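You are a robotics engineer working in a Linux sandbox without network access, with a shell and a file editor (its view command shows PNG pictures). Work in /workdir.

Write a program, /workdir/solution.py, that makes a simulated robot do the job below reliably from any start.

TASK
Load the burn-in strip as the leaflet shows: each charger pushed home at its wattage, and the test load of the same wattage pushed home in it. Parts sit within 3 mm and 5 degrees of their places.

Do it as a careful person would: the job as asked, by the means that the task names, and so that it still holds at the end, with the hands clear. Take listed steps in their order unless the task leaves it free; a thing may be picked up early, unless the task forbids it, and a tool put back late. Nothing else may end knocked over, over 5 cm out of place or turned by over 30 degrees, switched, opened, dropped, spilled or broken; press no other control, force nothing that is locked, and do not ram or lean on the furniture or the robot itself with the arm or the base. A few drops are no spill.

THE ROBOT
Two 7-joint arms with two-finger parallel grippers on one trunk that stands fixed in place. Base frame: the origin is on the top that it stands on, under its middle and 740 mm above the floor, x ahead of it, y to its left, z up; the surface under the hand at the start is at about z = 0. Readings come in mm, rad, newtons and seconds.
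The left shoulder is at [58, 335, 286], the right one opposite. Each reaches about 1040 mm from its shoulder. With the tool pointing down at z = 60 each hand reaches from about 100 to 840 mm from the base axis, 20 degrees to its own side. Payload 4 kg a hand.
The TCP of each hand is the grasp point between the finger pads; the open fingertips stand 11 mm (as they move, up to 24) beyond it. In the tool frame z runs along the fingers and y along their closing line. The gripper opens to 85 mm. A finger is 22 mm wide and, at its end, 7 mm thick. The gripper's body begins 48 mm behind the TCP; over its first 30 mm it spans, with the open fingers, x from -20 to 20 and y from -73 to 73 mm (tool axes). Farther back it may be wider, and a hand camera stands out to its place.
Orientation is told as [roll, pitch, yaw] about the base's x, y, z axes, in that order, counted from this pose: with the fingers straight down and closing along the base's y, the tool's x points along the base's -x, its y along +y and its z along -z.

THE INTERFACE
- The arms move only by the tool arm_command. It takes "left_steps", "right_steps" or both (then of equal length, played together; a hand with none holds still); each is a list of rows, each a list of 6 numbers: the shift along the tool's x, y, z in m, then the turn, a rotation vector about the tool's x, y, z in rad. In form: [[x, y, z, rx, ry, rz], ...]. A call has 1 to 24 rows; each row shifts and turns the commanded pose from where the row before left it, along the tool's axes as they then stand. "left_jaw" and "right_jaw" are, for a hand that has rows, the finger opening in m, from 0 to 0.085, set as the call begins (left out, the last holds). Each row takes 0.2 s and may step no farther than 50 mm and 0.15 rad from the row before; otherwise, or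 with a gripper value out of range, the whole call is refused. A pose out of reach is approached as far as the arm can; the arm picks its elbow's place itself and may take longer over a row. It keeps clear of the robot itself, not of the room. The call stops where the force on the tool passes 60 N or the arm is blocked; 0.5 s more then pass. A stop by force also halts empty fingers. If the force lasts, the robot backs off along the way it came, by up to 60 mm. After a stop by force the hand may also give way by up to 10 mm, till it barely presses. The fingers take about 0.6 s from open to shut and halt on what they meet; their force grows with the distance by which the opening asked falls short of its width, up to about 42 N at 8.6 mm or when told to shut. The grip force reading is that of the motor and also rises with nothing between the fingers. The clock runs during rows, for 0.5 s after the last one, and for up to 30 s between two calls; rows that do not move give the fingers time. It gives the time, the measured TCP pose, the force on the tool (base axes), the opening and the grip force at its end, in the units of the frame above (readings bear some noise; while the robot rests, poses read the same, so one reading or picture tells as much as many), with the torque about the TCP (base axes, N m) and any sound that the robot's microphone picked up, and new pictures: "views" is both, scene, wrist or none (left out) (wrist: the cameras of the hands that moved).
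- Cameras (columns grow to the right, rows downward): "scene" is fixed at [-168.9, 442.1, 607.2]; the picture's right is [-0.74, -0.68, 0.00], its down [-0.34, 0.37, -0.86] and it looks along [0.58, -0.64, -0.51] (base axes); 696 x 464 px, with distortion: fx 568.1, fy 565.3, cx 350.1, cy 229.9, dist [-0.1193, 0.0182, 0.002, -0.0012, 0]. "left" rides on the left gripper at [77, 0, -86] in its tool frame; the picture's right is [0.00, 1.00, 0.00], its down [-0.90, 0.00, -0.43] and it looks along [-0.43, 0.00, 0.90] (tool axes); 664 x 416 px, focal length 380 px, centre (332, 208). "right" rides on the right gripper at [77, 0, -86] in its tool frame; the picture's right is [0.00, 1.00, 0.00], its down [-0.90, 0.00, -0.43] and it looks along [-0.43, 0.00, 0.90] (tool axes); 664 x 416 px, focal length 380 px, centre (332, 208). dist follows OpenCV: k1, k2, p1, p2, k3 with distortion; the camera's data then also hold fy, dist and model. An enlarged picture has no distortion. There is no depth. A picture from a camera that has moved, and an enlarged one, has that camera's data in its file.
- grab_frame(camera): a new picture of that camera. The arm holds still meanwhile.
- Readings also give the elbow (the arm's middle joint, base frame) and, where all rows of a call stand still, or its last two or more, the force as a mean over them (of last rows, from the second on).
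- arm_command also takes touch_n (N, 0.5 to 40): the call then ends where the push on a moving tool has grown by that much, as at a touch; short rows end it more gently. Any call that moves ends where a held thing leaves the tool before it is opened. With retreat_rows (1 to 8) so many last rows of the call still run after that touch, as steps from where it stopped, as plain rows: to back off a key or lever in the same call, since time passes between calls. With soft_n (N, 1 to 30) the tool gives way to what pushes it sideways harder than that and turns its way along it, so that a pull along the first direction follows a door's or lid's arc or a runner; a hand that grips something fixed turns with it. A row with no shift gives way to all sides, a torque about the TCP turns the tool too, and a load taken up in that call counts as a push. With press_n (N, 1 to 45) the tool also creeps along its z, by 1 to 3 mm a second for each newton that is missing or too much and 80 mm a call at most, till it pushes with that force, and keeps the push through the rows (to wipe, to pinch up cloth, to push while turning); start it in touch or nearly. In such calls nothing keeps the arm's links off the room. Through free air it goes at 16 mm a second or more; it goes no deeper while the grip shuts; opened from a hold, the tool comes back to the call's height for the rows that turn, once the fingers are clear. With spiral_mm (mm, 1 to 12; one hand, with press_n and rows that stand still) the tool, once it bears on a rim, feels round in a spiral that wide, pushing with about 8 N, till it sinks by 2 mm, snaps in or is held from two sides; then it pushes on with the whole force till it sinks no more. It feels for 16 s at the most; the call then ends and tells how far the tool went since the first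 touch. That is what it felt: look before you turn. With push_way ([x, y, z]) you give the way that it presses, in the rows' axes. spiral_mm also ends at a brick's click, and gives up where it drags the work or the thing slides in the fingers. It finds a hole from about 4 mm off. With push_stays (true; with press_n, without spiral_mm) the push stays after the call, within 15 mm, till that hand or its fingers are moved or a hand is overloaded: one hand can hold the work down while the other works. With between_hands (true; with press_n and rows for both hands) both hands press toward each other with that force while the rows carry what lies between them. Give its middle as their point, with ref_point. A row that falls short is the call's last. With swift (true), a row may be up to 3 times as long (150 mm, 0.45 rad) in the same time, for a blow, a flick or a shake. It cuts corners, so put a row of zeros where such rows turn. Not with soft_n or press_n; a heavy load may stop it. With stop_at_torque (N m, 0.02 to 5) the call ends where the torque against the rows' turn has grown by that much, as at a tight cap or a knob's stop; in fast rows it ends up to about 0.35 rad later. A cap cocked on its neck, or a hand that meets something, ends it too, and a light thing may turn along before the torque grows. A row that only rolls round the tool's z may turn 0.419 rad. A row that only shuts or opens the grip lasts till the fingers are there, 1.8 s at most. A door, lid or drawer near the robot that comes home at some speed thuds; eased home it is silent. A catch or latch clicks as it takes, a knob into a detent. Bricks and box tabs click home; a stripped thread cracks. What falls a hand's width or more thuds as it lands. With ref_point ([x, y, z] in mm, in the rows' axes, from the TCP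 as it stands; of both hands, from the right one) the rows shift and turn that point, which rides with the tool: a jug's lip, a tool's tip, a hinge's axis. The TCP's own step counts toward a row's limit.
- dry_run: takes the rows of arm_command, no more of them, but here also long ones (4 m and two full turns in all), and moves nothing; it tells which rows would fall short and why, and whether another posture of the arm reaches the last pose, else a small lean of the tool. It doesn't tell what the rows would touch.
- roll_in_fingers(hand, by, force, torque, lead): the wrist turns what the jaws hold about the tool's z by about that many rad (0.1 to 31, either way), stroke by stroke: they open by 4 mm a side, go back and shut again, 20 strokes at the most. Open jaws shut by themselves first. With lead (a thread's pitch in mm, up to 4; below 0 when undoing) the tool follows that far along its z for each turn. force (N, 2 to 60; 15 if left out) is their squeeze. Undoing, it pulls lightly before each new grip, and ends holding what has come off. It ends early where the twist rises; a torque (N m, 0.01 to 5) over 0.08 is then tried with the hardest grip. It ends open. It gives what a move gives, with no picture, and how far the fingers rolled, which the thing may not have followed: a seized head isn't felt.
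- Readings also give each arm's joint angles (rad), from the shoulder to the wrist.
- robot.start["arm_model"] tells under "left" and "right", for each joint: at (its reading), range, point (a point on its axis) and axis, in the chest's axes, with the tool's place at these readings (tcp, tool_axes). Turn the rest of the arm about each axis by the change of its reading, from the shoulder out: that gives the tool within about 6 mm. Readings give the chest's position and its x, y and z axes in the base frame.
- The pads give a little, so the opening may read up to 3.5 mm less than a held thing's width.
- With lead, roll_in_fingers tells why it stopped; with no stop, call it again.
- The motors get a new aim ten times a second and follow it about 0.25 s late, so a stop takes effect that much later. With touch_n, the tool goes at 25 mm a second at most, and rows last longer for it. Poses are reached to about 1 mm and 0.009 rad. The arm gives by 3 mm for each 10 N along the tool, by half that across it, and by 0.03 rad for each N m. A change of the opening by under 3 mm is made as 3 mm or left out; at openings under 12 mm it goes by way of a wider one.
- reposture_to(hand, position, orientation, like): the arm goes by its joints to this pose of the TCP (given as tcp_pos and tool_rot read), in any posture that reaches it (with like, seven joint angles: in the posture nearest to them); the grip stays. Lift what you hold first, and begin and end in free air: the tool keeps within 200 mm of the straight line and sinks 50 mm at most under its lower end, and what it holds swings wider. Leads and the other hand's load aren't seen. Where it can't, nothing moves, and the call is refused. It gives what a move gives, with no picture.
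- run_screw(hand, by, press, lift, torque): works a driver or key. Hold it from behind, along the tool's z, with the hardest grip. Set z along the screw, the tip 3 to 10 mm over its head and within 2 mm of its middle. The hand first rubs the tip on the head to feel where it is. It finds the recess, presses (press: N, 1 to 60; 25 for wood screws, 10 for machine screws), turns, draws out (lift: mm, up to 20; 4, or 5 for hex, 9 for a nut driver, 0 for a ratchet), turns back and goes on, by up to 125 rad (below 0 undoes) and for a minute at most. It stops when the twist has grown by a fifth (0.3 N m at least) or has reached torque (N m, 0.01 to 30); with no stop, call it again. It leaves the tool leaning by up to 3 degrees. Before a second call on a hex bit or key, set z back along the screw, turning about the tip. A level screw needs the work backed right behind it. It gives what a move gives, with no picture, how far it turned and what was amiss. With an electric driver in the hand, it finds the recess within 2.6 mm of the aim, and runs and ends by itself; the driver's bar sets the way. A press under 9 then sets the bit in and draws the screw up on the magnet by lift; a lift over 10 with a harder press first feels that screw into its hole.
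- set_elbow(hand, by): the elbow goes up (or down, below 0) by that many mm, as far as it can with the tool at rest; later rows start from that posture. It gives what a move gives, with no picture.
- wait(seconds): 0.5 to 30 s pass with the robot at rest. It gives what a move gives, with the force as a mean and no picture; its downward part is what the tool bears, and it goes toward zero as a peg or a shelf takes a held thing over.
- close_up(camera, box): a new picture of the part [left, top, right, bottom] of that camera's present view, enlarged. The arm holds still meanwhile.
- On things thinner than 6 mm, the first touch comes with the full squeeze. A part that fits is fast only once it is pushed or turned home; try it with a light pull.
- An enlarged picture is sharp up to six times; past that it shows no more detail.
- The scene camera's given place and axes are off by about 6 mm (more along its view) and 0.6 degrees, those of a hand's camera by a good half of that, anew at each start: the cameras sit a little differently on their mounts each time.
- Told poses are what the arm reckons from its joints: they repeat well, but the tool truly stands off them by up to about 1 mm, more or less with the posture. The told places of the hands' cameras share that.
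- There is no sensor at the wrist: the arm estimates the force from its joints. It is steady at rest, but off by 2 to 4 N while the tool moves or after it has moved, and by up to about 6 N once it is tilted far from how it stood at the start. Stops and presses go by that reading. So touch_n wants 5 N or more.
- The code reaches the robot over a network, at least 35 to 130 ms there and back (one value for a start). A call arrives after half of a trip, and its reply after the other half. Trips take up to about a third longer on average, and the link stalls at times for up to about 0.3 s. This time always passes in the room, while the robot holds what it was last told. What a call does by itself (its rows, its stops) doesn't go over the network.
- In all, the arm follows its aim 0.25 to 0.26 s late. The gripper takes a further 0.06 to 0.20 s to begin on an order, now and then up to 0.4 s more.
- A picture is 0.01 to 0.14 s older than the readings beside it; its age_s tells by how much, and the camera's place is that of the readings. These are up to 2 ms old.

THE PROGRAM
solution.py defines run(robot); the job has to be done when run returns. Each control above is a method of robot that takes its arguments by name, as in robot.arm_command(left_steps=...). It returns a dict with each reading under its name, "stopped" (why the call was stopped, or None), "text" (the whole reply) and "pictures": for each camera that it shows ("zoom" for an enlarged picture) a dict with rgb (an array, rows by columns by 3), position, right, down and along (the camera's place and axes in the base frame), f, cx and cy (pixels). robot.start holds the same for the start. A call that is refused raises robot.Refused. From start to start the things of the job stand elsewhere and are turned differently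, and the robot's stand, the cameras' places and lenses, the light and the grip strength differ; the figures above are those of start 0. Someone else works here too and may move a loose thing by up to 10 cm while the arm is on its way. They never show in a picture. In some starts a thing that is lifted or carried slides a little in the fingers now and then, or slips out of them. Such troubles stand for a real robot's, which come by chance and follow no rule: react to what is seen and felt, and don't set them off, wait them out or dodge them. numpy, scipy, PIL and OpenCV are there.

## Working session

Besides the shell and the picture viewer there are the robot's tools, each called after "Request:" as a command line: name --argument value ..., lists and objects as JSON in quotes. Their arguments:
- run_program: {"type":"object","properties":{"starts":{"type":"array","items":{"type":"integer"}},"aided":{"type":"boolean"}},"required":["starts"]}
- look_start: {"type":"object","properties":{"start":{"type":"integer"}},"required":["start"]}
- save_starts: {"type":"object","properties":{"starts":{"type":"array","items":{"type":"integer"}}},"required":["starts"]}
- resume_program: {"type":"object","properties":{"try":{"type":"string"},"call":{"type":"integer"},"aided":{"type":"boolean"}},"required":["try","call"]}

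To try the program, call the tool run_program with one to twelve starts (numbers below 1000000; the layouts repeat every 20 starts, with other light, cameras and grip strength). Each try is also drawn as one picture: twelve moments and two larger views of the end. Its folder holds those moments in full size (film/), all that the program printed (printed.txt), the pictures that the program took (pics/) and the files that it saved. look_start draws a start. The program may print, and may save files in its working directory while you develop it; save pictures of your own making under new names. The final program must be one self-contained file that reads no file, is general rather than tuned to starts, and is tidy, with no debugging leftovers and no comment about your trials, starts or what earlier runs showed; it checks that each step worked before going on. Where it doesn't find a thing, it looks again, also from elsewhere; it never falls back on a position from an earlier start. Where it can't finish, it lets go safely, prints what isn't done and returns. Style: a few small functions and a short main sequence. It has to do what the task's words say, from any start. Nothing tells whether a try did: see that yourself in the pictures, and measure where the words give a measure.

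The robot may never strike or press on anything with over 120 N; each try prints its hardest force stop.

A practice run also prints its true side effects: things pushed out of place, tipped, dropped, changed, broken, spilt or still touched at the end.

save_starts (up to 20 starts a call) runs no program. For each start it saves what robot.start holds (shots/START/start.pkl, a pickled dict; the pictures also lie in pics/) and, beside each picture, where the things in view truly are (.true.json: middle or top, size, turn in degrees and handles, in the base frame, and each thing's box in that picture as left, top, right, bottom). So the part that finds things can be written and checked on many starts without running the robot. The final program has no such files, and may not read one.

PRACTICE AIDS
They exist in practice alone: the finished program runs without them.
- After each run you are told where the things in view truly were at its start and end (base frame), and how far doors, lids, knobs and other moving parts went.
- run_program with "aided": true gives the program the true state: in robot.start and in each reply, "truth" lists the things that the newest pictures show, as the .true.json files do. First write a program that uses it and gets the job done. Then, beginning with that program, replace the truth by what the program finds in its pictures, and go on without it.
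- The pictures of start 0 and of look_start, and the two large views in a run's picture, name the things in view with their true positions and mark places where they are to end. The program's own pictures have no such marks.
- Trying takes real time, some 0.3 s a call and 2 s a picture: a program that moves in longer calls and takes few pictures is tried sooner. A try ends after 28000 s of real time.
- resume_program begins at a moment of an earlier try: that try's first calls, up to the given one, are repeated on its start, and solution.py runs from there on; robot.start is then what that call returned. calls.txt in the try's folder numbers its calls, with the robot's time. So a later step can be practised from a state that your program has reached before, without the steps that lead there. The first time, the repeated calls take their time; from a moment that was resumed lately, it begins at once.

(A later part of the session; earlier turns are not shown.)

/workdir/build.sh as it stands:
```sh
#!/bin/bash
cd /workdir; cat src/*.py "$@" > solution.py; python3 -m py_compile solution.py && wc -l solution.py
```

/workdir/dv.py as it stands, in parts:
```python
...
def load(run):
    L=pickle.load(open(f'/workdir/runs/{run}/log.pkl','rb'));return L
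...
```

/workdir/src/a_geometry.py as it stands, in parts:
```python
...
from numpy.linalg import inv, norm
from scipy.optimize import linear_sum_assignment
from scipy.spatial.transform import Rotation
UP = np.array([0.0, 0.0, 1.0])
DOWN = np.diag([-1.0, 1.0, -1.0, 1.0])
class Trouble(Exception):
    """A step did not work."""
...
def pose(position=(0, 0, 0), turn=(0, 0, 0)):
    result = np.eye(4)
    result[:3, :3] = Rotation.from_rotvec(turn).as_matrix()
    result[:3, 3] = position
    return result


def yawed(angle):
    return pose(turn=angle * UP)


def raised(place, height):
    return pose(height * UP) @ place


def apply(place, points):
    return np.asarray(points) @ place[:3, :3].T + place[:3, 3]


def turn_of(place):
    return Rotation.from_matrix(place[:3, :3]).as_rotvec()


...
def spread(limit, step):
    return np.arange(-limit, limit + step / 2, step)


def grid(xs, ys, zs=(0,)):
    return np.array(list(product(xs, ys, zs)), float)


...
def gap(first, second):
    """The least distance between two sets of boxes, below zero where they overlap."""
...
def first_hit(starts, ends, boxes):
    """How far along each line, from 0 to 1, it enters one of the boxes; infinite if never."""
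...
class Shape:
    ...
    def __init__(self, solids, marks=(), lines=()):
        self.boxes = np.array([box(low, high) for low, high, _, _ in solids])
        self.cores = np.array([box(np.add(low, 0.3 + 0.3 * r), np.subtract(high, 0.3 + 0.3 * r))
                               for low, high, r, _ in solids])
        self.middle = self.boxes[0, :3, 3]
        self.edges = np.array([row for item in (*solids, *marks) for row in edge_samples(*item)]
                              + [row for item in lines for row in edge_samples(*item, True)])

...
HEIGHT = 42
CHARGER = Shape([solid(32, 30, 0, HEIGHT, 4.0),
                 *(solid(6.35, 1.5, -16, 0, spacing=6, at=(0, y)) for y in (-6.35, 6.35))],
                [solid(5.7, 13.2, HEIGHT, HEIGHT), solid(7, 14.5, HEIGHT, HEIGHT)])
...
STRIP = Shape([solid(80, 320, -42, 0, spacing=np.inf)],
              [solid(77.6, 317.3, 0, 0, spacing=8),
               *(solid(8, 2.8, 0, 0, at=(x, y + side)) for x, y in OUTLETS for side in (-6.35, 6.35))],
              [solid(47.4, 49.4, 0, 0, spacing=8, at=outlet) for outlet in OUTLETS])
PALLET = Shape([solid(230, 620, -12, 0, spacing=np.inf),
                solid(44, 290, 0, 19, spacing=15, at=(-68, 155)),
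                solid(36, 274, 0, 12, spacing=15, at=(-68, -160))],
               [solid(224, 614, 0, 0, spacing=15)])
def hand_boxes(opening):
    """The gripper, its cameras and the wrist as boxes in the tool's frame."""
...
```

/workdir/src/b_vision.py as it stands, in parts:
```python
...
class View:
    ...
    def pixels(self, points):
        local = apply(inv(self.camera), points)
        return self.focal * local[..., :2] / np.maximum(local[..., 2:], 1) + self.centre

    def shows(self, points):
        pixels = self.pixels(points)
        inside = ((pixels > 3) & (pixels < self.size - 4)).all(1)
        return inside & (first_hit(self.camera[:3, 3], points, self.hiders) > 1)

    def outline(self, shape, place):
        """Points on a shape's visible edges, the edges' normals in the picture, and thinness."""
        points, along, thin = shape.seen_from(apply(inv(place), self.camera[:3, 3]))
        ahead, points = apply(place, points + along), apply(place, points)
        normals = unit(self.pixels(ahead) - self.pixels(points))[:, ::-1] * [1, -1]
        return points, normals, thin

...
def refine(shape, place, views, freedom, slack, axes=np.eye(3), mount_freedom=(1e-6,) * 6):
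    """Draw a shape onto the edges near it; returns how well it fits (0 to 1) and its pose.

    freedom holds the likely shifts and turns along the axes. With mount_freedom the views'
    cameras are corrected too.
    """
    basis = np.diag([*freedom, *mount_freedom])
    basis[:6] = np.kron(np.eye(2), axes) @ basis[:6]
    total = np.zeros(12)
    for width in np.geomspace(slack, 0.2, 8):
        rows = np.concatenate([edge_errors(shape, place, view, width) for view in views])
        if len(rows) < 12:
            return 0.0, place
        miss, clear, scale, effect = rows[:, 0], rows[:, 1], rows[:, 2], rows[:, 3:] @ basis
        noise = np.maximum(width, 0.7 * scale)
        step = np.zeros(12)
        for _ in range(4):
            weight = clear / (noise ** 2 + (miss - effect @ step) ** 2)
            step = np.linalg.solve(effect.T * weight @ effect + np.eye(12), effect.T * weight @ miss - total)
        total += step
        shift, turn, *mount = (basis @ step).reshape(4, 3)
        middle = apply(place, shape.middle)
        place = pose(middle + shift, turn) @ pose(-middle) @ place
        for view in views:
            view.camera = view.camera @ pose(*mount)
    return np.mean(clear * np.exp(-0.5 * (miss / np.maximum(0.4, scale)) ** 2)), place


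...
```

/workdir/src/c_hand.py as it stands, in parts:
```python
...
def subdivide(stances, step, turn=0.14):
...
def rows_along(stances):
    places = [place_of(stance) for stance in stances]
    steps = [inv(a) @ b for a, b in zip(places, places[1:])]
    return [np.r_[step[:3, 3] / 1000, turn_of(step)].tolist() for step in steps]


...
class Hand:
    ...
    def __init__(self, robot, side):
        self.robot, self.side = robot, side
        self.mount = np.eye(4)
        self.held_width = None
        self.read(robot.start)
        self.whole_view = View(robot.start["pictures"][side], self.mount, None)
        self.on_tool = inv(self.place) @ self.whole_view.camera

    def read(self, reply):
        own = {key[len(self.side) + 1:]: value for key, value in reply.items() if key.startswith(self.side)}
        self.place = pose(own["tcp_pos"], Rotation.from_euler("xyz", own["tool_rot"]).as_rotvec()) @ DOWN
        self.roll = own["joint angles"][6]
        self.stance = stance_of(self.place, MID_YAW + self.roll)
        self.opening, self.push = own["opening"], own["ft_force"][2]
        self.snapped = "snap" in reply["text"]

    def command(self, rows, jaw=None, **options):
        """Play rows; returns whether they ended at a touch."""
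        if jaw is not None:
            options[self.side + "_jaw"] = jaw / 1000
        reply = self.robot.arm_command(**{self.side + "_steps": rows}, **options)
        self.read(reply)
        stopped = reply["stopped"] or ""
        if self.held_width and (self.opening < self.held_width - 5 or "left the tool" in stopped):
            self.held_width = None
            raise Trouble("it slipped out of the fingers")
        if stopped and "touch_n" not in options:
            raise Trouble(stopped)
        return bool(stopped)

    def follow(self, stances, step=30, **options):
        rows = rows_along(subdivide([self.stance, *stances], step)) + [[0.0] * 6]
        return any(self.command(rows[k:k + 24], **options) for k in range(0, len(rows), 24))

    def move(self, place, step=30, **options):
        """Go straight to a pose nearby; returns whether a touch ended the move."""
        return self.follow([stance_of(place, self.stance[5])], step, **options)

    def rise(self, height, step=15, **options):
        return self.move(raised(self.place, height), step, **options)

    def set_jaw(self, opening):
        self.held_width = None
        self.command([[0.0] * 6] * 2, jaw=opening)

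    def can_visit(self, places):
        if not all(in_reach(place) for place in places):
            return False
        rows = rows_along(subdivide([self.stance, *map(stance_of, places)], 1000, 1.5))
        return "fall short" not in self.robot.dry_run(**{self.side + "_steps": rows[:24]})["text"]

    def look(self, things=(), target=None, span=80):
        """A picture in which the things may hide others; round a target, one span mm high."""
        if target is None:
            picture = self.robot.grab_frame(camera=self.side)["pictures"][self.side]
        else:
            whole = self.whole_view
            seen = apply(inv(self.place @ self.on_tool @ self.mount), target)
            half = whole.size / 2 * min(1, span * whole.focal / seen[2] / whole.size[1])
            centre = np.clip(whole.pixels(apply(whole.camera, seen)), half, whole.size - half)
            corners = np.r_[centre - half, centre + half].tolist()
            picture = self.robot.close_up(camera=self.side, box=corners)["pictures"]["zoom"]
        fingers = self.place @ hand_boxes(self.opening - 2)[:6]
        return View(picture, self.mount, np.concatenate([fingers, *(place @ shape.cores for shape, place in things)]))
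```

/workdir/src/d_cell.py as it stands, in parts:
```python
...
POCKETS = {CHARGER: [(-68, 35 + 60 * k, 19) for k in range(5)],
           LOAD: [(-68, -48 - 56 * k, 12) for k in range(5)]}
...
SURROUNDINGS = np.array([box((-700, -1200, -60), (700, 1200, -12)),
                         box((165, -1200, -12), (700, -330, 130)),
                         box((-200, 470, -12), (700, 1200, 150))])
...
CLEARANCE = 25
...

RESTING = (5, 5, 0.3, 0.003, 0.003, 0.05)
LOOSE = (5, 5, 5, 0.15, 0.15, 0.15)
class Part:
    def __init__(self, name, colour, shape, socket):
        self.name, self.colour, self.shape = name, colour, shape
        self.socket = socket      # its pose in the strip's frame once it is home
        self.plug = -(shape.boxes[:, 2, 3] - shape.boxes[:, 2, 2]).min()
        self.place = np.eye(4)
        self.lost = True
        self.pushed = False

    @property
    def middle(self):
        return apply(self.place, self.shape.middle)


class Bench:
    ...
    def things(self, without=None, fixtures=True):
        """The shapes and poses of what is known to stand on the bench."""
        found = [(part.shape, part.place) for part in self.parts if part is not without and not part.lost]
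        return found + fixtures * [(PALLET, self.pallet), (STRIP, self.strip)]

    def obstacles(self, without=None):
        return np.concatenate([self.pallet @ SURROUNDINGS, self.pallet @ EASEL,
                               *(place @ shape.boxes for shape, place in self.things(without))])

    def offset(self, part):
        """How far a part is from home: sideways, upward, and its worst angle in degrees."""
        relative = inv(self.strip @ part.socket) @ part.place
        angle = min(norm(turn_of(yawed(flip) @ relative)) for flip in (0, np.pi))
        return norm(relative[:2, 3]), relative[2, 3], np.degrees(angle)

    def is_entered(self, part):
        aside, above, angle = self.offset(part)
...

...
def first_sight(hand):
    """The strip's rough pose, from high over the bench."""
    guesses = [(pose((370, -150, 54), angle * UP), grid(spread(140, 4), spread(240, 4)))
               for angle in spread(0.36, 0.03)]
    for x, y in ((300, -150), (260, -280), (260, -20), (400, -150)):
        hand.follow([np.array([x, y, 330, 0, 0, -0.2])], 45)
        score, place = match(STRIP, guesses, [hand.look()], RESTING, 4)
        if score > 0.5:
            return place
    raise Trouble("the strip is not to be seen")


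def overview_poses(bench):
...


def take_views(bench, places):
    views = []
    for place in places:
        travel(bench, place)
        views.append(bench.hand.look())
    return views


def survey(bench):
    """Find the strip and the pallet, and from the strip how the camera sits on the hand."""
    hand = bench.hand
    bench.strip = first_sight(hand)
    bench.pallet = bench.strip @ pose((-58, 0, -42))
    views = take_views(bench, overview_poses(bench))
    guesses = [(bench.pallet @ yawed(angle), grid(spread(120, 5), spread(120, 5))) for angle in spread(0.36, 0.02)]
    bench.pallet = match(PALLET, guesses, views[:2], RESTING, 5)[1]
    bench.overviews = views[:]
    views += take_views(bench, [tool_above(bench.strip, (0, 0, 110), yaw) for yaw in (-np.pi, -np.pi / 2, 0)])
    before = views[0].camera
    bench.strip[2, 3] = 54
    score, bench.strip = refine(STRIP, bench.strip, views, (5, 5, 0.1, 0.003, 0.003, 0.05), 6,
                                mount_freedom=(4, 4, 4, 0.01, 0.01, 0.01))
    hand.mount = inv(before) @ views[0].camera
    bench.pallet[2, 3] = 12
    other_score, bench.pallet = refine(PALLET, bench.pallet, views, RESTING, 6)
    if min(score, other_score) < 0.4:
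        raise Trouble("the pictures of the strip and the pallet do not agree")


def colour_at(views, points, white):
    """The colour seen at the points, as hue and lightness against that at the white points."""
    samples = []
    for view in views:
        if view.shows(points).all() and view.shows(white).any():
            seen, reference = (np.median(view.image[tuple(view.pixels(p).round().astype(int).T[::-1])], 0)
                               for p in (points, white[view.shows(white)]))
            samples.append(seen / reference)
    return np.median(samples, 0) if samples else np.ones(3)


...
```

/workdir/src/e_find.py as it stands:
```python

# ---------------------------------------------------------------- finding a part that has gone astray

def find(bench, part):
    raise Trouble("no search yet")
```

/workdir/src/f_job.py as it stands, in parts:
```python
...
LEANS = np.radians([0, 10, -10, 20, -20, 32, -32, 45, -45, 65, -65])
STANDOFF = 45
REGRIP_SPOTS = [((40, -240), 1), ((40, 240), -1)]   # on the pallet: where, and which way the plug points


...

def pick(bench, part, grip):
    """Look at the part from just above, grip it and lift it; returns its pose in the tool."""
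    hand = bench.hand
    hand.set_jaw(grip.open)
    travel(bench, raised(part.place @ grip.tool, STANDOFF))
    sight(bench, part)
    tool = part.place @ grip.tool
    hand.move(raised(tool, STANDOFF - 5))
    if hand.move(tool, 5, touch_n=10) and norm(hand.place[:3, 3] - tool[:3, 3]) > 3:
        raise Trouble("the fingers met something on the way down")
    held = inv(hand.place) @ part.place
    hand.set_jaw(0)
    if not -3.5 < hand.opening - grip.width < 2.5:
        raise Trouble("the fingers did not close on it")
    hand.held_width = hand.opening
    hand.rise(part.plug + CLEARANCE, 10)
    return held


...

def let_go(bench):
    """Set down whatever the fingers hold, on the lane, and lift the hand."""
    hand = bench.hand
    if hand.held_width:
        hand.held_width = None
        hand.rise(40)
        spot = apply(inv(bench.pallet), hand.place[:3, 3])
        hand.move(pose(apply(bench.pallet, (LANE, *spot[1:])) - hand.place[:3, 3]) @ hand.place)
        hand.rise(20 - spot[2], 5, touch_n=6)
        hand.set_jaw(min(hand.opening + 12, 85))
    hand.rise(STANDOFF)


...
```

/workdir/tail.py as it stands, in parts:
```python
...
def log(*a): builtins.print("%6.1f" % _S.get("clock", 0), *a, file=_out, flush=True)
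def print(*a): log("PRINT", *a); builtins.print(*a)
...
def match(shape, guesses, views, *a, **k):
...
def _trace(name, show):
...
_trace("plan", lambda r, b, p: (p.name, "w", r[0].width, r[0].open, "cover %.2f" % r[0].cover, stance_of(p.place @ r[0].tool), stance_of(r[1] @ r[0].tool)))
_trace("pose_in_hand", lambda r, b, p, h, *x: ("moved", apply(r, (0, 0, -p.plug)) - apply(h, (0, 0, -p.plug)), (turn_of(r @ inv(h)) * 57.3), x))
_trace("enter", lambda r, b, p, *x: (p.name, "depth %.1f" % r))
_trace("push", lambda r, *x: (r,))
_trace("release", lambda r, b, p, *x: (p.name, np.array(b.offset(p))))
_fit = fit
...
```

```bash
cd /workdir && grep -E "track_strip|RELEASE|ENTER|PLAN" runs/011_start9/out.txt | cut -c1-170
```

```text
  28.6 PLAN 12 W white charger w 32.0 48.0 cover 0.48 [261.22 -55.8   68.06   0.    -0.01  -1.57] [395.71 -29.84  91.98  -0.    -0.    -1.57]
  43.9 match track_strip STRIP views [14] 0.82 [ 388.4 -148.9   55.     4.1   -2.6    0.7] 0.0s
  45.9 match track_strip STRIP views [18] 0.76 [ 388.3 -147.9   55.4    2.6   -3.4    0.6] 0.0s
  50.2 match track_strip STRIP views [22] 0.78 [ 388.4 -147.7   55.7   -0.2   -3.1   -0.3] 0.0s
  55.7 ENTER 12 W white charger depth 4.3
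  75.2 match track_strip STRIP views [24] 0.87 [ 388.6 -147.5   55.9    1.5   -3.9   -0.5] 0.0s
  75.2 RELEASE 12 W white charger [ 1.6  -2.35  0.37]
  75.2 PLAN 12 W gold test load w 24.0 40.0 cover 0.76 [ 262.88 -254.8    60.86    0.      0.17    0.  ] [397.77 -27.63 136.01   0.     0.18  -0.  ]
  91.8 match track_strip STRIP views [32] 0.91 [ 387.8 -149.2   55.     5.4   -2.     2. ] 0.0s
  93.7 match track_strip STRIP views [36] 0.89 [ 387.9 -149.3   54.7    7.5   -1.5    3.1] 0.0s
  98.2 ENTER 12 W gold test load depth 3.3
 110.5 match track_strip STRIP views [38] 0.91 [ 387.8 -149.3   54.8    5.9   -1.     2.9] 0.0s
 110.5 RELEASE 12 W gold test load [ 1.19 -3.31  0.37]
 110.5 PLAN 20 W black charger w 32.0 48.0 cover 0.48 [261.1  124.2   68.13   0.    -0.01  -1.57] [395.59 -89.46  93.2    0.01  -0.    -1.57]
 126.4 match track_strip STRIP views [46] 0.90 [ 388.5 -148.6   55.3    4.1   -1.6    0.2] 0.0s
 128.3 match track_strip STRIP views [50] 0.89 [ 388.7 -148.8   55.     4.2   -2.2   -0.3] 0.0s
 133.1 ENTER 20 W black charger depth 7.4
 147.4 match track_strip STRIP views [52] 0.90 [ 388.7 -148.7   55.4    4.9   -2.2   -0.2] 0.0s
 147.4 RELEASE 20 W black charger [ 1.78 -3.16  0.79]
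 147.4 PLAN 20 W red test load w 24.0 40.0 cover 0.76 [ 263.   -422.8    60.8     0.      0.17    0.  ] [398.   -89.07 135.54   0.     0.18   0.  ]
 164.6 match track_strip STRIP views [60] 0.90 [ 388.  -149.4   54.3    2.    -2.4    2.4] 0.0s
 166.8 match track_strip STRIP views [64] 0.88 [ 388.  -149.2   54.2    1.5   -3.     2.5] 0.0s
 171.3 ENTER 20 W red test load depth 3.8
 181.2 match track_strip STRIP views [66] 0.89 [ 388.3 -149.3   54.3    1.6   -4.2    2.5] 0.0s
 181.2 RELEASE 20 W red test load [ 0.94 -1.96  0.78]
 181.2 PLAN 30 W blue charger w 32.0 48.0 cover 0.48 [ 261.26 -115.8    68.04    0.     -0.01   -1.57] [ 396.11 -149.34   92.36    0.     -0.     -1.57]
 196.0 match track_strip STRIP views [74] 0.89 [ 388.6 -148.9   55.     2.7   -3.9    1. ] 0.0s
 197.9 match track_strip STRIP views [78] 0.90 [ 388.7 -148.9   55.1    5.2   -3.2    0.4] 0.0s
 202.7 ENTER 30 W blue charger depth 5.9
 221.2 match track_strip STRIP views [80] 0.89 [ 388.9 -148.7   55.5    4.7   -2.3    0.3] 0.0s
 221.2 RELEASE 30 W blue charger [ 1.28 -2.69  0.19]
 221.2 PLAN 30 W silver test load w 24.0 40.0 cover 0.80 [ 261.46 -198.8    61.01    0.      0.      0.  ] [ 396.79 -149.11  135.55    0.      0.01    0.  ]
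 235.9 match track_strip STRIP views [88] 0.85 [ 388.3 -149.4   54.     1.5   -7.8    3.9] 0.0s
 238.1 match track_strip STRIP views [92] 0.81 [ 388.3 -149.3   54.2    1.1  -10.     3.6] 0.0s
 242.4 ENTER 30 W silver test load depth 3.3
 252.9 match track_strip STRIP views [94] 0.85 [ 388.4 -149.2   53.9    1.5  -12.7    3.1] 0.0s
 252.9 RELEASE 30 W silver test load [ 1.41 -0.45  0.33]
 252.9 PLAN 45 W pink charger w 32.0 48.0 cover 0.48 [261.18   4.2   68.08   0.    -0.01  -1.57] [ 396.11 -209.21   91.92    0.     -0.01   -1.57]
 268.8 match track_strip STRIP views [102] 0.83 [ 388.6 -148.9   55.    -1.1  -11.4    0.9] 0.0s
 270.8 match track_strip STRIP views [106] 0.89 [ 389.  -148.8   55.2    7.    -8.    -1.1] 0.0s
 275.5 ENTER 45 W pink charger depth 6.0
 293.9 match track_strip STRIP views [108] 0.87 [ 389.1 -148.6   55.7    8.6   -7.6    0.9] 0.0s
 293.9 RELEASE 45 W pink charger [ 0.13 -1.57  0.59]
 293.9 PLAN 45 W purple test load w 24.0 40.0 cover 0.76 [ 262.96 -366.8    60.82    0.      0.17    0.  ] [ 398.04 -209.33  135.14    0.01    0.18    0.  ]
 309.9 match track_strip STRIP views [116] 0.84 [ 388.2 -149.2   54.6    4.6   -8.1    3.7] 0.0s
 312.1 match track_strip STRIP views [120] 0.84 [ 388.3 -149.2   54.2    0.2   -8.4    3.5] 0.0s
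 316.5 ENTER 45 W purple test load depth 3.5
 327.7 match track_strip STRIP views [122] 0.87 [ 388.2 -149.2   54.2   -0.9   -9.1    2.7] 0.0s
 327.7 RELEASE 45 W purple test load [ 1.33 -1.07  0.18]
 327.7 PLAN 65 W green charger w 32.0 48.0 cover 0.48 [261.14  64.2   68.11   0.    -0.01  -1.57] [ 396.14 -269.17   92.4    -0.     -0.01   -1.57]
 344.6 match track_strip STRIP views [130] 0.87 [ 388.7 -148.7   54.9   -5.6   -8.6    2.4] 0.0s
 346.5 match track_strip STRIP views [134] 0.87 [ 388.8 -148.5   55.1   -6.4   -7.7    2.2] 0.0s
 351.6 ENTER 65 W green charger depth 7.0
 365.8 match track_strip STRIP views [136] 0.84 [ 389.  -148.5   55.2   -4.4   -7.2    2.6] 0.0s
 365.8 RELEASE 65 W green charger [ 1.62 -3.05  0.52]
 365.8 PLAN 65 W orange test load w 24.0 40.0 cover 0.76 [ 262.92 -310.8    60.84    0.      0.17    0.  ] [ 398.18 -268.1   135.67   -0.      0.18    0.  ]
 380.7 match track_strip STRIP views [144] 0.85 [ 388.4 -149.5   54.5   -5.6   -7.5    1.1] 0.0s
 382.7 match track_strip STRIP views [148] 0.84 [ 388.1 -149.3   54.3   -6.6   -8.2    1.3] 0.0s
 387.1 ENTER 65 W orange test load depth 1.9
 408.5 match track_strip STRIP views [150] 0.87 [ 388.1 -149.2   54.4   -8.2   -8.8    1.3] 0.0s
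```

```bash
cd /workdir && cp -r src src_v1 && python3 - <<'EOF'
import re
def sub(path, old, new):
    s=open(path).read()
    assert s.count(old)==1,(path,old,s.count(old))
    open(path,'w').write(s.replace(old,new))
# geometry
sub('src/a_geometry.py','''def apply(place, points):''','''def turned(place, pivot, turn):
    return pose(pivot, turn) @ pose(-np.asarray(pivot)) @ place


def levelled(place, height):
    return pose((*place[:2, 3], height), np.arctan2(place[1, 0], place[0, 0]) * UP)


def apply(place, points):''')
sub('src/a_geometry.py','''        self.middle = self.boxes[0, :3, 3]
''','''        self.middle = self.boxes[0, :3, 3]
        self.tip = np.array([0, 0, min(low[2] for low, _, _, _ in solids)])
''')
sub('src/b_vision.py','''    def outline(self, shape, place):''','''    def colours(self, points):
        """The logarithms of the colours seen at the points."""
        column, row = np.clip(self.pixels(points).round().astype(int), 0, self.size - 1).T
        return np.log(self.image[row, column])

    def outline(self, shape, place):''')
sub('src/b_vision.py','''        middle = apply(place, shape.middle)
        place = pose(middle + shift, turn) @ pose(-middle) @ place
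''','''        place = pose(shift) @ turned(place, apply(place, shape.middle), turn)
''')
sub('src/c_hand.py','''        self.held_width = None
        self.read(robot.start)''','''        self.held_width = None
        self.snapped = False
        self.read(robot.start)''')
sub('src/c_hand.py','''self.snapped = "snap" in reply["text"]''','''self.snapped |= "snap" in reply["text"]''')
d='src/d_cell.py'
sub(d,'''RESTING = (5, 5, 0.3, 0.003, 0.003, 0.05)''','''PALLET_TOP, STRIP_TOP = 12, 54
RESTING = (5, 5, 0.1, 0.001, 0.001, 0.05)''')
sub(d,'''        self.plug = -(shape.boxes[:, 2, 3] - shape.boxes[:, 2, 2]).min()
        self.place = np.eye(4)
''','''        self.plug = -shape.tip[2]
        self.place = self.pocket = np.eye(4)
''')
sub(d,'''pose((370, -150, 54), angle * UP)''','''pose((370, -150, STRIP_TOP), angle * UP)''')
sub(d,'''    bench.pallet = bench.strip @ pose((-58, 0, -42))''','''    bench.pallet = levelled(bench.strip @ pose((-58, 0, 0)), PALLET_TOP)''')
sub(d,'''    bench.strip[2, 3] = 54
    score, bench.strip = refine(STRIP, bench.strip, views, (5, 5, 0.1, 0.003, 0.003, 0.05), 6,
                                mount_freedom=(4, 4, 4, 0.01, 0.01, 0.01))
    hand.mount = inv(before) @ views[0].camera
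    bench.pallet[2, 3] = 12
    other_score, bench.pallet = refine(PALLET, bench.pallet, views, RESTING, 6)
''','''    score, bench.strip = refine(STRIP, levelled(bench.strip, STRIP_TOP), views, RESTING, 6,
                                mount_freedom=(4, 4, 4, 0.01, 0.01, 0.01))
    hand.mount = inv(before) @ views[0].camera @ inv(hand.mount) @ hand.mount
    other_score, pallet = refine(PALLET, levelled(bench.pallet, PALLET_TOP), views, RESTING, 6)
    bench.pallet = levelled(pallet, PALLET_TOP)
'''.replace("inv(before) @ views[0].camera @ inv(hand.mount) @ hand.mount","hand.mount @ inv(before) @ views[0].camera"))
s=open(d).read()
i=s.index('def colour_at(');
s=s[:i]+'''def colour_at(views, points):
    samples = np.concatenate([view.colours(points)[view.shows(points)] for view in views])
    if not len(samples):
        raise Trouble("a rack is out of sight")
    return np.median(samples, 0)


def colour_distance(first, second):
    """How unlike two logarithmic colours are; light and shade count less than hue."""
    difference = first - second
    return norm(difference - 0.6 * difference.mean(-1, keepdims=True), axis=-1)


def identify(bench):
    """Tell by colour which part stands in which pocket of its rack."""
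    white = colour_at(bench.overviews, apply(bench.strip, grid([-7, 23], spread(120, 60))))
    for shape, pockets in POCKETS.items():
        top = grid([-9, 9] if shape is CHARGER else [-4, 4], [-5, 0, 5], [HEIGHT])
        places = [bench.pallet @ pose(pocket) for pocket in pockets]
        parts = [part for part in bench.parts if part.shape is shape]
        seen = np.array([colour_at(bench.overviews, apply(place, top)) for place in places])
        known = white + np.log([np.add(part.colour, 25) / 245 for part in parts])
        _, chosen = linear_sum_assignment(colour_distance(known[:, None], seen) ** 2)
        for part, index in zip(parts, chosen):
            part.place = part.pocket = places[index]
            part.shade, part.lost = seen[index], False


def track_strip(bench, part=None):
    """Measure the strip anew; the parts in it go with it, save the one in the fingers."""
    view = bench.hand.look(bench.things(fixtures=False))
    freedom = (5, 5, 1, 0.001, 0.001, 0.05)
    last = levelled(bench.strip, STRIP_TOP)
    score, place = match(STRIP, [(last, grid(spread(9, 1.5), spread(9, 1.5)))], [view], freedom, 1.5)
    if score < 0.5:
        guesses = [(last @ yawed(angle), grid(spread(120, 3), spread(120, 3))) for angle in spread(0.6, 0.025)]
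        score, place = match(STRIP, guesses, [view], freedom, 3, keep=12)
    if score < 0.5:
        raise Trouble("the strip is not to be seen")
    for other in bench.parts:
        if other is not part and bench.is_entered(other):
            other.place = place @ inv(bench.strip) @ other.place
    bench.strip = place


def sight(bench, part, heights=(0,), lift=0.3):
    """Measure a part anew that should be about where it was; raises if it is not there."""
    view = bench.hand.look(bench.things(part), part.middle)
    shifts = grid(spread(6, 1), spread(6, 1), heights)
    guesses = [(turned(part.place, part.middle, angle * UP), shifts) for angle in spread(0.12, 0.06)]
    score, place = match(part.shape, guesses, [view], (2, 2, lift, 0.01, 0.01, 0.1), 1)
    if score < 0.55:
        raise Trouble("it is not where it was")
    part.place = place
'''
s=s.replace('''        self.lost = True
        self.pushed = False
''','''        self.shade = None         # its colour in this light
        self.lost = True
        self.pushed = False
''')
open(d,'w').write(s)

open('src/e_find.py','w').write('''

# ---------------------------------------------------------------- finding a part that has gone astray

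ATTITUDES = [yawed(yaw) @ pose(turn=(tilt, 0, 0)) @ yawed(roll)
             for tilt in np.radians(np.arange(0, 181, 22.5))
             for yaw in np.radians(np.arange(0, 360, 20 if 0 < tilt < np.pi else 360))
             for roll in np.radians(np.arange(0, 180, 30 if 0 < tilt < np.pi else 15))]


def ground(bench, points):
    """The points, moved onto the table or the fixtures on it."""
    boxes = np.concatenate([bench.pallet @ SURROUNDINGS[:1], bench.pallet @ PALLET.boxes, bench.strip @ STRIP.boxes])
    above = points * [1, 1, 0] + 100 * UP
    return above - 120 * UP * first_hit(above, above - 120 * UP, boxes)[:, None]


def likeness(part, view, points):
    return view.shows(points) * np.exp(-(colour_distance(view.colours(points), part.shade) / 0.3) ** 2)


def suspects(bench, part, views):
    """The spots, likeliest first, where the part's colour has turned up since the survey."""
    xs, ys = spread(280, 4), spread(480, 4)
    points = ground(bench, apply(bench.pallet, grid(xs, ys))) + 15 * UP
    in_pocket = norm(points - apply(part.pocket, part.shape.middle), axis=1) < 25
    maps = []
    for before, now in zip(bench.overviews, views):
        change = norm(now.colours(points) - before.colours(points), axis=1) * before.shows(points)
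        new = np.clip(change / 0.3 + in_pocket, 0, 1) ** 2 * likeness(part, now, points)
        maps.append(cv2.GaussianBlur(new.reshape(len(xs), -1), (0, 0), 2).ravel())
    evidence = np.sum(maps, 0)
    for _ in range(5):
        spot = points[evidence.argmax()]
        evidence[norm((points - spot)[:, :2], axis=1) < 35] = 0
        yield spot


def views_round(bench, part, spot):
    above = np.clip(spot, (250, -700, 165), (bench.pallet[0, 3] + 110, 250, 165))
    views = []
    for yaw in (-np.pi, -np.pi / 2, 0):
        travel(bench, pose(above, yaw * UP) @ DOWN)
        views.append(bench.hand.look(bench.things(part), spot, 130))
    return views


def examine(bench, part, spot, views):
    """The best fit and pose of the part near a spot, however it stands, lies or leans."""
    shape = part.shape
    axis = spread(30, 3)
    points = spot + grid(axis, axis, axis)
    hull = gaussian_filter(np.mean([likeness(part, view, points) for view in views], 0).reshape(3 * [len(axis)]), 1.5)
    centres = points[np.argsort(-hull.ravel())[:700]]
    guesses = [(attitude @ pose(-shape.middle), centres) for attitude in ATTITUDES]
    _, place = match(shape, guesses, views, LOOSE, 4, keep=25)
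    middle = pose(HEIGHT / 2 * UP)
    twins = [place @ middle @ pose(turn=(flip, 0, 0)) @ yawed(roll) @ inv(middle)
             for flip, roll in product((0, np.pi), (0, np.pi / 2))]
    score, place = match(shape, [(twin, grid(*3 * [spread(6, 1.5)])) for twin in twins], views, LOOSE, 1.5)
    fixed = np.concatenate([where @ other.cores for other, where in bench.things(part)])
    return score * (gap(place @ shape.cores[:1], fixed) > -3), place


def find(bench, part):
    """Look over the bench for the part, and closely at each spot where it may be."""
    bench.hand.set_jaw(85)
    views = take_views(bench, overview_poses(bench))
    for spot in suspects(bench, part, views):
        score, place = examine(bench, part, spot, views_round(bench, part, spot))
        if score > 0.6:
            part.place, part.lost = place, False
            return
    raise Trouble("it is not to be found")
''')
sub('src/a_geometry.py','from scipy.optimize','from scipy.ndimage import gaussian_filter\nfrom scipy.optimize')
sub(d,'''        views.append(bench.hand.look())
''','''        views.append(bench.hand.look(bench.things(fixtures=False)))
''')

f='src/f_job.py'
s=open(f).read()
i=s.index('def pick(');j=s.index('def let_go(')
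s=s[:i]+'''AIMS = [(0, 0), (0, 0), (0.8, 0), (-0.8, 0), (0, 0.8), (0, -0.8), (0, 0), (0, 0)]


def pick(bench, part, grip):
    """Look at the part from just above, grip it and lift it."""
    hand = bench.hand
    hand.set_jaw(grip.open)
    travel(bench, raised(part.place @ grip.tool, STANDOFF))
    sight(bench, part)
    tool = part.place @ grip.tool
    hand.move(raised(tool, STANDOFF - 5))
    if hand.move(tool, 5, touch_n=10) and norm(hand.place[:3, 3] - tool[:3, 3]) > 3:
        raise Trouble("the fingers met something on the way down")
    hand.set_jaw(0)
    if not -3.5 < hand.opening - grip.width < 2.5:
        hand.set_jaw(grip.open)
        raise Trouble("the fingers did not close on it")
    hand.held_width = hand.opening
    hand.rise(part.plug + CLEARANCE, 10)


def pose_in_hand(bench, part, held):
    """Measure where the part sits in the fingers, in which it may have slid and turned."""
    hand = bench.hand
    part.place, axes = hand.place @ held, hand.place[:3, :3]
    view = hand.look([], part.middle, 62)
    shifts = grid(spread(10, 1), [0], spread(16, 1)) @ axes.T - 8 * UP
    guesses = [(turned(part.place, part.middle, axes[:, 1] * angle), shifts) for angle in spread(0.35, 0.05)]
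    score, part.place = match(part.shape, guesses, [view], (4, 0.5, 4, 0.004, 0.1, 0.01), 1, axes)
    if score < 0.55:
        raise Trouble("it is not to be seen in the fingers")
    return inv(hand.place) @ part.place


def pose_at_touch(bench, part, held):
    """As pose_in_hand, with the plug's tip resting on its socket's face, which fixes its distance."""
    hand = bench.hand
    pose_in_hand(bench, part, held)
    track_strip(bench, part)
    tip = apply(part.place, part.shape.tip)
    ray = tip - hand.camera[:3, 3]
    return inv(hand.place) @ pose(ray * ((bench.strip @ part.socket)[2, 3] - tip[2]) / ray[2]) @ part.place


def line_up(hand, part, held, place):
    """Bring the held part to a pose close by, its plug's tip as nearly as the arm can."""
    hand.move(place @ inv(held), 5, touch_n=8)
    for _ in range(4):
        error = apply(place, part.shape.tip) - apply(hand.place @ held, part.shape.tip)
        if norm(error[:2]) < 0.35:
            return
        hand.move(pose(0.8 * error) @ hand.place, touch_n=8)


def push(hand, tip, bottom, most_force):
    """Push down step by step, to a snap, to the force or until a point of the tool is that low."""
    for _ in range(25):
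        if hand.snapped or hand.push > most_force or apply(hand.place, tip)[2] < bottom:
            return
        hand.rise(-2, touch_n=40)


def ease(hand):
    """Take the push off, against which the arm has given way."""
    hand.rise(0.25 * max(hand.push, 0))


def touch_face(bench, part, held, seat):
    """Rest the plug's tip just beside its socket; seat is the part's home in the strip's frame."""
    hand = bench.hand
    for _ in range(3):
        travel(bench, raised(bench.strip @ seat @ inv(held), part.plug + CLEARANCE), part, held)
        held = pose_in_hand(bench, part, held)
        track_strip(bench, part)
        tool = bench.strip @ seat @ pose((7, 0, part.plug)) @ inv(held)
        if norm(hand.place[:2, 3] - tool[:2, 3]) < 25:
            hand.move(raised(tool, 8), 5, touch_n=8)
            if hand.move(raised(tool, -8), 1.5, touch_n=6):
                return held
    raise Trouble("its plug did not meet the socket's face")


def enter(bench, part, held, seat):
    """Get the plug's tip into its socket; returns the part's pose in the fingers."""
    hand = bench.hand
    held = touch_face(bench, part, held, seat)
    for aim in AIMS:
        held = pose_at_touch(bench, part, held)
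        mouth, tip = bench.strip @ seat, apply(held, part.shape.tip)
        hand.rise(3)
        line_up(hand, part, held, mouth @ pose((*aim, part.plug + 2.5)))
        hand.snapped = False
        push(hand, tip, mouth[2, 3] - 2.5, hand.push + 12)
        if apply(hand.place, tip)[2] < mouth[2, 3] - 1.2:
            return held
        ease(hand)
    raise Trouble("its plug did not go into the socket")


def release(bench, part, opening):
    """Let go, lift the hand clear and look how the part stands."""
    bench.hand.set_jaw(opening)
    bench.hand.rise(STANDOFF)
    track_strip(bench)
    sight(bench, part, spread(10, 2) + 6, lift=5)


def move_part(bench, part):
    """Plug the part in or, if no grip allows that, lay it where one does."""
    hand = bench.hand
    grip, goal = plan(bench, part)
    seat, held = inv(bench.strip) @ goal, inv(grip.tool)
    pick(bench, part, grip)
    if goal[2, 2] > 0.9:
        held = enter(bench, part, held, seat)
        goal = bench.strip @ seat
        push(hand, held[:3, 3], goal[2, 3] - 2, 48 if grip.cover > 0.45 else 20)
        part.pushed = hand.snapped
        ease(hand)
    else:
        travel(bench, raised(goal @ inv(held), CLEARANCE), part, held)
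        hand.rise(-CLEARANCE, 4, touch_n=6)
    part.place = goal
    release(bench, part, grip.open)


def press_home(bench, part):
    """Press an entered part the rest of the way with the closed fingertips."""
    hand = bench.hand
    top = bench.strip @ part.socket @ pose(HEIGHT * UP)
    above = bench.offset(part)[1]
    for tool in (tool_above(top, FINGERTIPS, yaw) for yaw in (-np.pi / 2, 0, -np.pi)):
        if gap(tool @ hand_boxes(0)[[1, 2, 4, 5, 6, 7, 8]], bench.obstacles()) > 5 and hand.can_visit([tool]):
            break
    hand.set_jaw(0)
    travel(bench, raised(tool, above + 15))
    hand.snapped = False
    hand.move(tool, 3, touch_n=7)
    push(hand, FINGERTIPS, top[2, 3] - 3, 50)
    part.pushed = hand.snapped or hand.push > 50
    hand.rise(30)
    release(bench, part, 50)


'''+s[j:]
s=s.replace('''STANDOFF = 45
''','''STANDOFF = 45
FINGERTIPS = np.array([0, 0, 24])
''')
open(f,'w').write(s)
sub('src/c_hand.py','''    def command(self''','''    @property
    def camera(self):
        return self.place @ self.on_tool @ self.mount

    def command(self''')
sub('src/c_hand.py','inv(self.place @ self.on_tool @ self.mount)','inv(self.camera)')

t=open('tail.py').read()
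t=t.replace('''_trace("pose_in_hand", lambda r, b, p, h, *x: ("moved", apply(r, (0, 0, -p.plug)) - apply(h, (0, 0, -p.plug)), (turn_of(r @ inv(h)) * 57.3), x))
_trace("enter", lambda r, b, p, *x: (p.name, "depth %.1f" % r))
_trace("push", lambda r, *x: (r,))
''','''_trace("pose_in_hand", lambda r, b, p, h, *x: ("moved", apply(r, (0, 0, -p.plug)) - apply(h, (0, 0, -p.plug)), (turn_of(r @ inv(h)) * 57.3)))
_trace("pose_at_touch", lambda r, b, p, h, *x: ("refit", apply(b.hand.place @ r, p.shape.tip) - apply(p.place, p.shape.tip), "tip in socket", apply(inv(b.strip @ p.socket) @ b.hand.place @ r, p.shape.tip)))
_trace("line_up", lambda r, h, p, held, T: (apply(h.place @ held, p.shape.tip) - apply(T, p.shape.tip), turn_of(h.place @ held @ inv(T)) * 57.3))
_trace("enter", lambda r, b, p, *x: (p.name, apply(inv(b.strip @ p.socket) @ b.hand.place @ r, p.shape.tip)))
_trace("push", lambda r, h, tip, bottom, most: ("snap", h.snapped, "F %.1f" % h.push, "over bottom %.1f" % (apply(h.place, tip)[2] - bottom)))
def _truth(p):
    return [t for t in _S.get("truth") or [] if " ".join(p.name.split()[2:]) in str(t.get("name"))]
_trace("examine", lambda r, b, p, spot, v: ("spot", spot, "%.2f" % r[0], apply(r[1], (0, 0, (HEIGHT - p.plug) / 2)), "axis", r[1][:3, 2], _truth(p)))
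_suspects = suspects
def suspects(b, p, views):
    _LOG.append(dict(kind="suspects", views=[v.id for v in views], before=[v.id for v in b.overviews], state=_state(b), part=p.name, truth=_truth(p)))
    return _suspects(b, p, views)
_examine = examine
def examine(b, p, spot, views):
    r = _examine(b, p, spot, views)
    _LOG.append(dict(kind="examine", views=[v.id for v in views], spot=spot, state=_state(b), part=p.name, truth=_truth(p), score=r[0], place=r[1]))
    return r
_plan = plan
def plan(b, p):
    _LOG.append(dict(kind="plan", state=_state(b), part=p.name)); return _plan(b, p)
def _state(b):
    return dict(strip=b.strip.copy(), pallet=b.pallet.copy(), mount=b.hand.mount.copy(), parts=[{k: v for k, v in p.__dict__.items() if k != "shape"} for p in b.parts])
''')
open('tail.py','w').write(t)
EOF
cat > drop.py <<'EOF'

# ======================= practice only: open the fingers somewhere along each part's first carry
_rng = np.random.default_rng()
_dropped = set()
_travel = travel
def travel(bench, goal, part=None, held=None):
    if part is None or part.name in _dropped: return _travel(bench, goal, part, held)
    _dropped.add(part.name)
    hand = bench.hand; got = []
    hand.follow = lambda stances, *a, **k: got.append(stances)
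    try: _travel(bench, goal, part, held)
    except Trouble: pass
    del hand.follow
    path = got[0]; n = int(_rng.integers(0, len(path)))
    hand.follow(path[:n] or [hand.stance]) if n else None
    hand.held_width = None
    log("DROP at", n, "of", len(path), apply(hand.place @ held, part.shape.middle))
    rows = rows_along(subdivide([hand.stance, path[min(n, len(path) - 1)]], 15))[:2] + [[0.0] * 6] * 2
    hand.command(rows, jaw=hand.opening + 8)
    raise Trouble("practice drop")
EOF
./build.sh tail.py; python3 -c "
import json;print(json.load(open('shots/0/pics/000_right.true.json'))[:3] if True else 0)" 2>&1 | cut -c1-600; ls shots/0/pics
```

```text
1073 solution.py
Traceback (most recent call last):
  File "<string>", line 2, in <module>
    import json;print(json.load(open('shots/0/pics/000_right.true.json'))[:3] if True else 0)
                      ~~~~~~~~~~~~~~~~~~~~~~~~~~~~~~~~~~~~~~~~~~~~~~~~~~~^^^^
KeyError: slice(None, 3, None)
000_left.json
000_left.png
000_left.true.json
000_right.json
000_right.png
000_right.true.json
000_scene.json
000_scene.png
000_scene.true.json
```

```bash
cd /workdir && python3 -c "
import json;d=json.load(open('shots/0/pics/000_right.true.json'));print(str(d)[:900])
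import pickle
L=pickle.load(open('runs/011_start9/log.pkl','rb'));print(str(L[0]['truth'])[:500])"; cat runs/011_start9/printed.txt | head -3; ls runs/007_start1; grep -h -i -E "slip|left the tool|thud" runs/007_start*/out.txt 2>/dev/null | cut -c1-200 | head -20
```

```text
{'time_s': 0.0, 'things': [{'name': 'white charger', 'centre': [262.0, -55.0, 44.0], 'size': [30.0, 32.0, 58.0], 'yaw': -90.0, 'tilt': 0, 'foot_top_z': [15.0, 73.0]}, {'name': 'gold test load', 'centre': [262.0, -254.0, 41.0], 'size': [24.0, 15.0, 51.0], 'yaw': -90.0, 'tilt': 0, 'foot_top_z': [15.0, 66.0]}, {'name': 'black charger', 'centre': [262.0, 125.0, 44.0], 'size': [30.0, 32.0, 58.0], 'yaw': -90.0, 'tilt': 0, 'foot_top_z': [15.0, 73.0]}, {'name': 'red test load', 'centre': [262.0, -422.0, 41.0], 'size': [24.0, 15.0, 51.0], 'yaw': -90.0, 'tilt': 0, 'foot_top_z': [15.0, 66.0]}, {'name': 'blue charger', 'centre': [262.0, -115.0, 44.0], 'size': [30.0, 32.0, 58.0], 'yaw': -90.0, 'tilt': 0, 'foot_top_z': [15.0, 73.0]}, {'name': 'silver test load', 'centre': [262.0, -198.0, 41.0], 'size': [24.0, 15.0, 51.0], 'yaw': -90.0, 'tilt': 0, 'foot_top_z': [15.0, 66.0]}, {'name': 'pink charger', '
[{'name': 'white charger', 'centre': [262.0, -55.0, 44.0], 'size': [30.0, 32.0, 58.0], 'yaw': -90.0, 'tilt': 0, 'foot_top_z': [15.0, 73.0]}, {'name': 'gold test load', 'centre': [262.0, -254.0, 41.0], 'size': [24.0, 15.0, 51.0], 'yaw': -90.0, 'tilt': 0, 'foot_top_z': [15.0, 66.0]}, {'name': 'black charger', 'centre': [262.0, 125.0, 44.0], 'size': [30.0, 32.0, 58.0], 'yaw': -90.0, 'tilt': 0, 'foot_top_z': [15.0, 73.0]}, {'name': 'red test load', 'centre': [262.0, -422.0, 41.0], 'size': [24.0, 15.
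65 W orange test load: it is not where it was
65 W orange test load: no search yet
65 W orange test load: no search yet
calls.txt
film
film.png
log.pkl
pics
printed.txt
solution.py
```

Request:
run_program --starts '[1,5]' --aided true

```text
start 1: the program ran to its end; ended at 1445 s after 843 calls; force stops 0; side effects: none; picture: runs/012_start1/film.png
truly, at the start (base frame, mm): gold test load middle [262.0, -304.0, 41.0], turned -90.0 degrees; black charger middle [262.0, 75.0, 44.0], turned -90.0 degrees; red test load middle [262.0, -472.0, 41.0], turned -90.0 degrees; blue charger middle [262.0, -165.0, 44.0], turned -90.0 degrees; silver test load middle [262.0, -248.0, 41.0], turned -90.0 degrees; purple test load middle [262.0, -416.0, 41.0], turned -90.0 degrees; orange test load middle [262.0, -360.0, 41.0], turned -90.0 degrees; burn-in leaflet middle [599.0, -154.0, 133.0], turned -94.0 degrees; burn-in strip middle [388.0, -200.0, 33.0], turned -90.0 degrees; burn-in pallet middle [330.0, -200.0, 16.0], turned -90.0 degrees
truly, at the end (base frame, mm): white charger middle [350.0, -112.0, 71.0], turned -95.0 degrees; gold test load middle [360.0, -114.0, 116.0], turned -96.0 degrees; black charger middle [345.0, -171.0, 71.0], turned -95.0 degrees; red test load middle [355.0, -172.0, 116.0], turned -95.0 degrees; blue charger middle [339.0, -231.0, 71.0], turned -95.0 degrees; silver test load middle [349.0, -232.0, 116.0], turned -95.0 degrees; pink charger middle [334.0, -291.0, 71.0], turned -95.0 degrees; purple test load middle [344.0, -292.0, 116.0], turned -95.0 degrees; green charger middle [328.0, -351.0, 72.0], turned -95.0 degrees; orange test load middle [262.0, -360.0, 41.0], turned -95.0 degrees;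 blue t-shirt middle [307.0, 403.0, 44.0], its own corners (two of the hem, then the upper outer ends) [[213.0, 395.0, 3.0], [317.0, 421.0, 2.0], [226.0, 278.0, 12.0], [239.0, 462.0, 1.0]], the middle of its top edge [416.0, 372.0, 4.0], 12% lying open; burn-in strip middle [325.0, -230.0, 39.0], turned -95.0 degrees; burn-in pallet middle [330.0, -200.0, 16.0], turned -90.0 degrees; burn-in leaflet middle [599.0, -154.0, 133.0], turned -94.0 degrees
45 W purple test load: it slipped out of the fingers
65 W green charger: the strip is not to be seen
65 W green charger: it is not to be found
65 W green charger: it is not to be found
65 W green charger: it is not to be found
65 W green charger: it is not to be found
65 W green charger: it is not to be found
65 W green charger: it is not to be found
65 W green charger: it is not to be found
65 W green charger: it is not to be found
65 W green charger: it is not to be found
65 W green charger: it is not to be found
Not done: 65 W green charger, 65 W orange test load

start 5: the program ran to its end; ended at 556 s after 465 calls; force stops 0; side effects: none; picture: runs/012_start5/film.png
truly, at the start (base frame, mm): white charger middle [212.0, -5.0, 44.0], turned -90.0 degrees; gold test load middle [212.0, -204.0, 41.0], turned -90.0 degrees; black charger middle [212.0, 175.0, 44.0], turned -90.0 degrees; red test load middle [212.0, -372.0, 41.0], turned -90.0 degrees; blue charger middle [212.0, -65.0, 44.0], turned -90.0 degrees; silver test load middle [212.0, -148.0, 41.0], turned -90.0 degrees; pink charger middle [212.0, 55.0, 44.0], turned -90.0 degrees; purple test load middle [212.0, -316.0, 41.0], turned -90.0 degrees; green charger middle [212.0, 115.0, 44.0], turned -90.0 degrees; orange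 test load middle [212.0, -260.0, 41.0], turned -90.0 degrees; burn-in leaflet middle [560.0, -53.0, 133.0], turned -90.0 degrees; burn-in strip middle [338.0, -100.0, 33.0], turned -90.0 degrees; burn-in pallet middle [280.0, -100.0, 16.0], turned -90.0 degrees; blue t-shirt middle [256.0, 503.0, 44.0], its own corners (two of the hem, then the upper outer ends) [[163.0, 495.0, 3.0], [267.0, 521.0, 2.0], [176.0, 378.0, 12.0], [188.0, 562.0, 1.0]], the middle of its top edge [366.0, 471.0, 4.0], 12% lying open
truly, at the end (base frame, mm): white charger middle [347.0, 20.0, 67.0], turned -90.0 degrees; gold test load middle [347.0, 20.0, 113.0], turned -90.0 degrees; black charger middle [347.0, -40.0, 68.0], turned -90.0 degrees; red test load middle [349.0, -40.0, 114.0], turned -90.0 degrees; blue charger middle [347.0, -100.0, 67.0], turned -90.0 degrees; silver test load middle [348.0, -99.0, 113.0], turned -90.0 degrees; pink charger middle [347.0, -160.0, 67.0], turned -90.0 degrees; purple test load middle [348.0, -160.0, 113.0], turned -90.0 degrees; green charger middle [347.0, -220.0, 67.0], turned -90.0 degrees; orange test load middle [348.0, -220.0, 113.0], turned -90.0 degrees; burn-in strip middle [339.0, -100.0, 33.0], turned -90.0 degrees; burn-in pallet middle [280.0, -100.0, 16.0], turned -90.0 degrees; blue t-shirt middle [256.0, 503.0, 44.0], its own corners (two of the hem, then the upper outer ends) [[163.0, 495.0, 3.0], [267.0, 521.0, 2.0], [176.0, 378.0, 12.0], [188.0, 562.0, 1.0]], the middle of its top edge [366.0, 471.0, 4.0], 12% lying open; burn-in leaflet middle [560.0, -53.0, 133.0], turned -90.0 degrees
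12 W gold test load: it slipped out of the fingers
All chargers and test loads are home.
```

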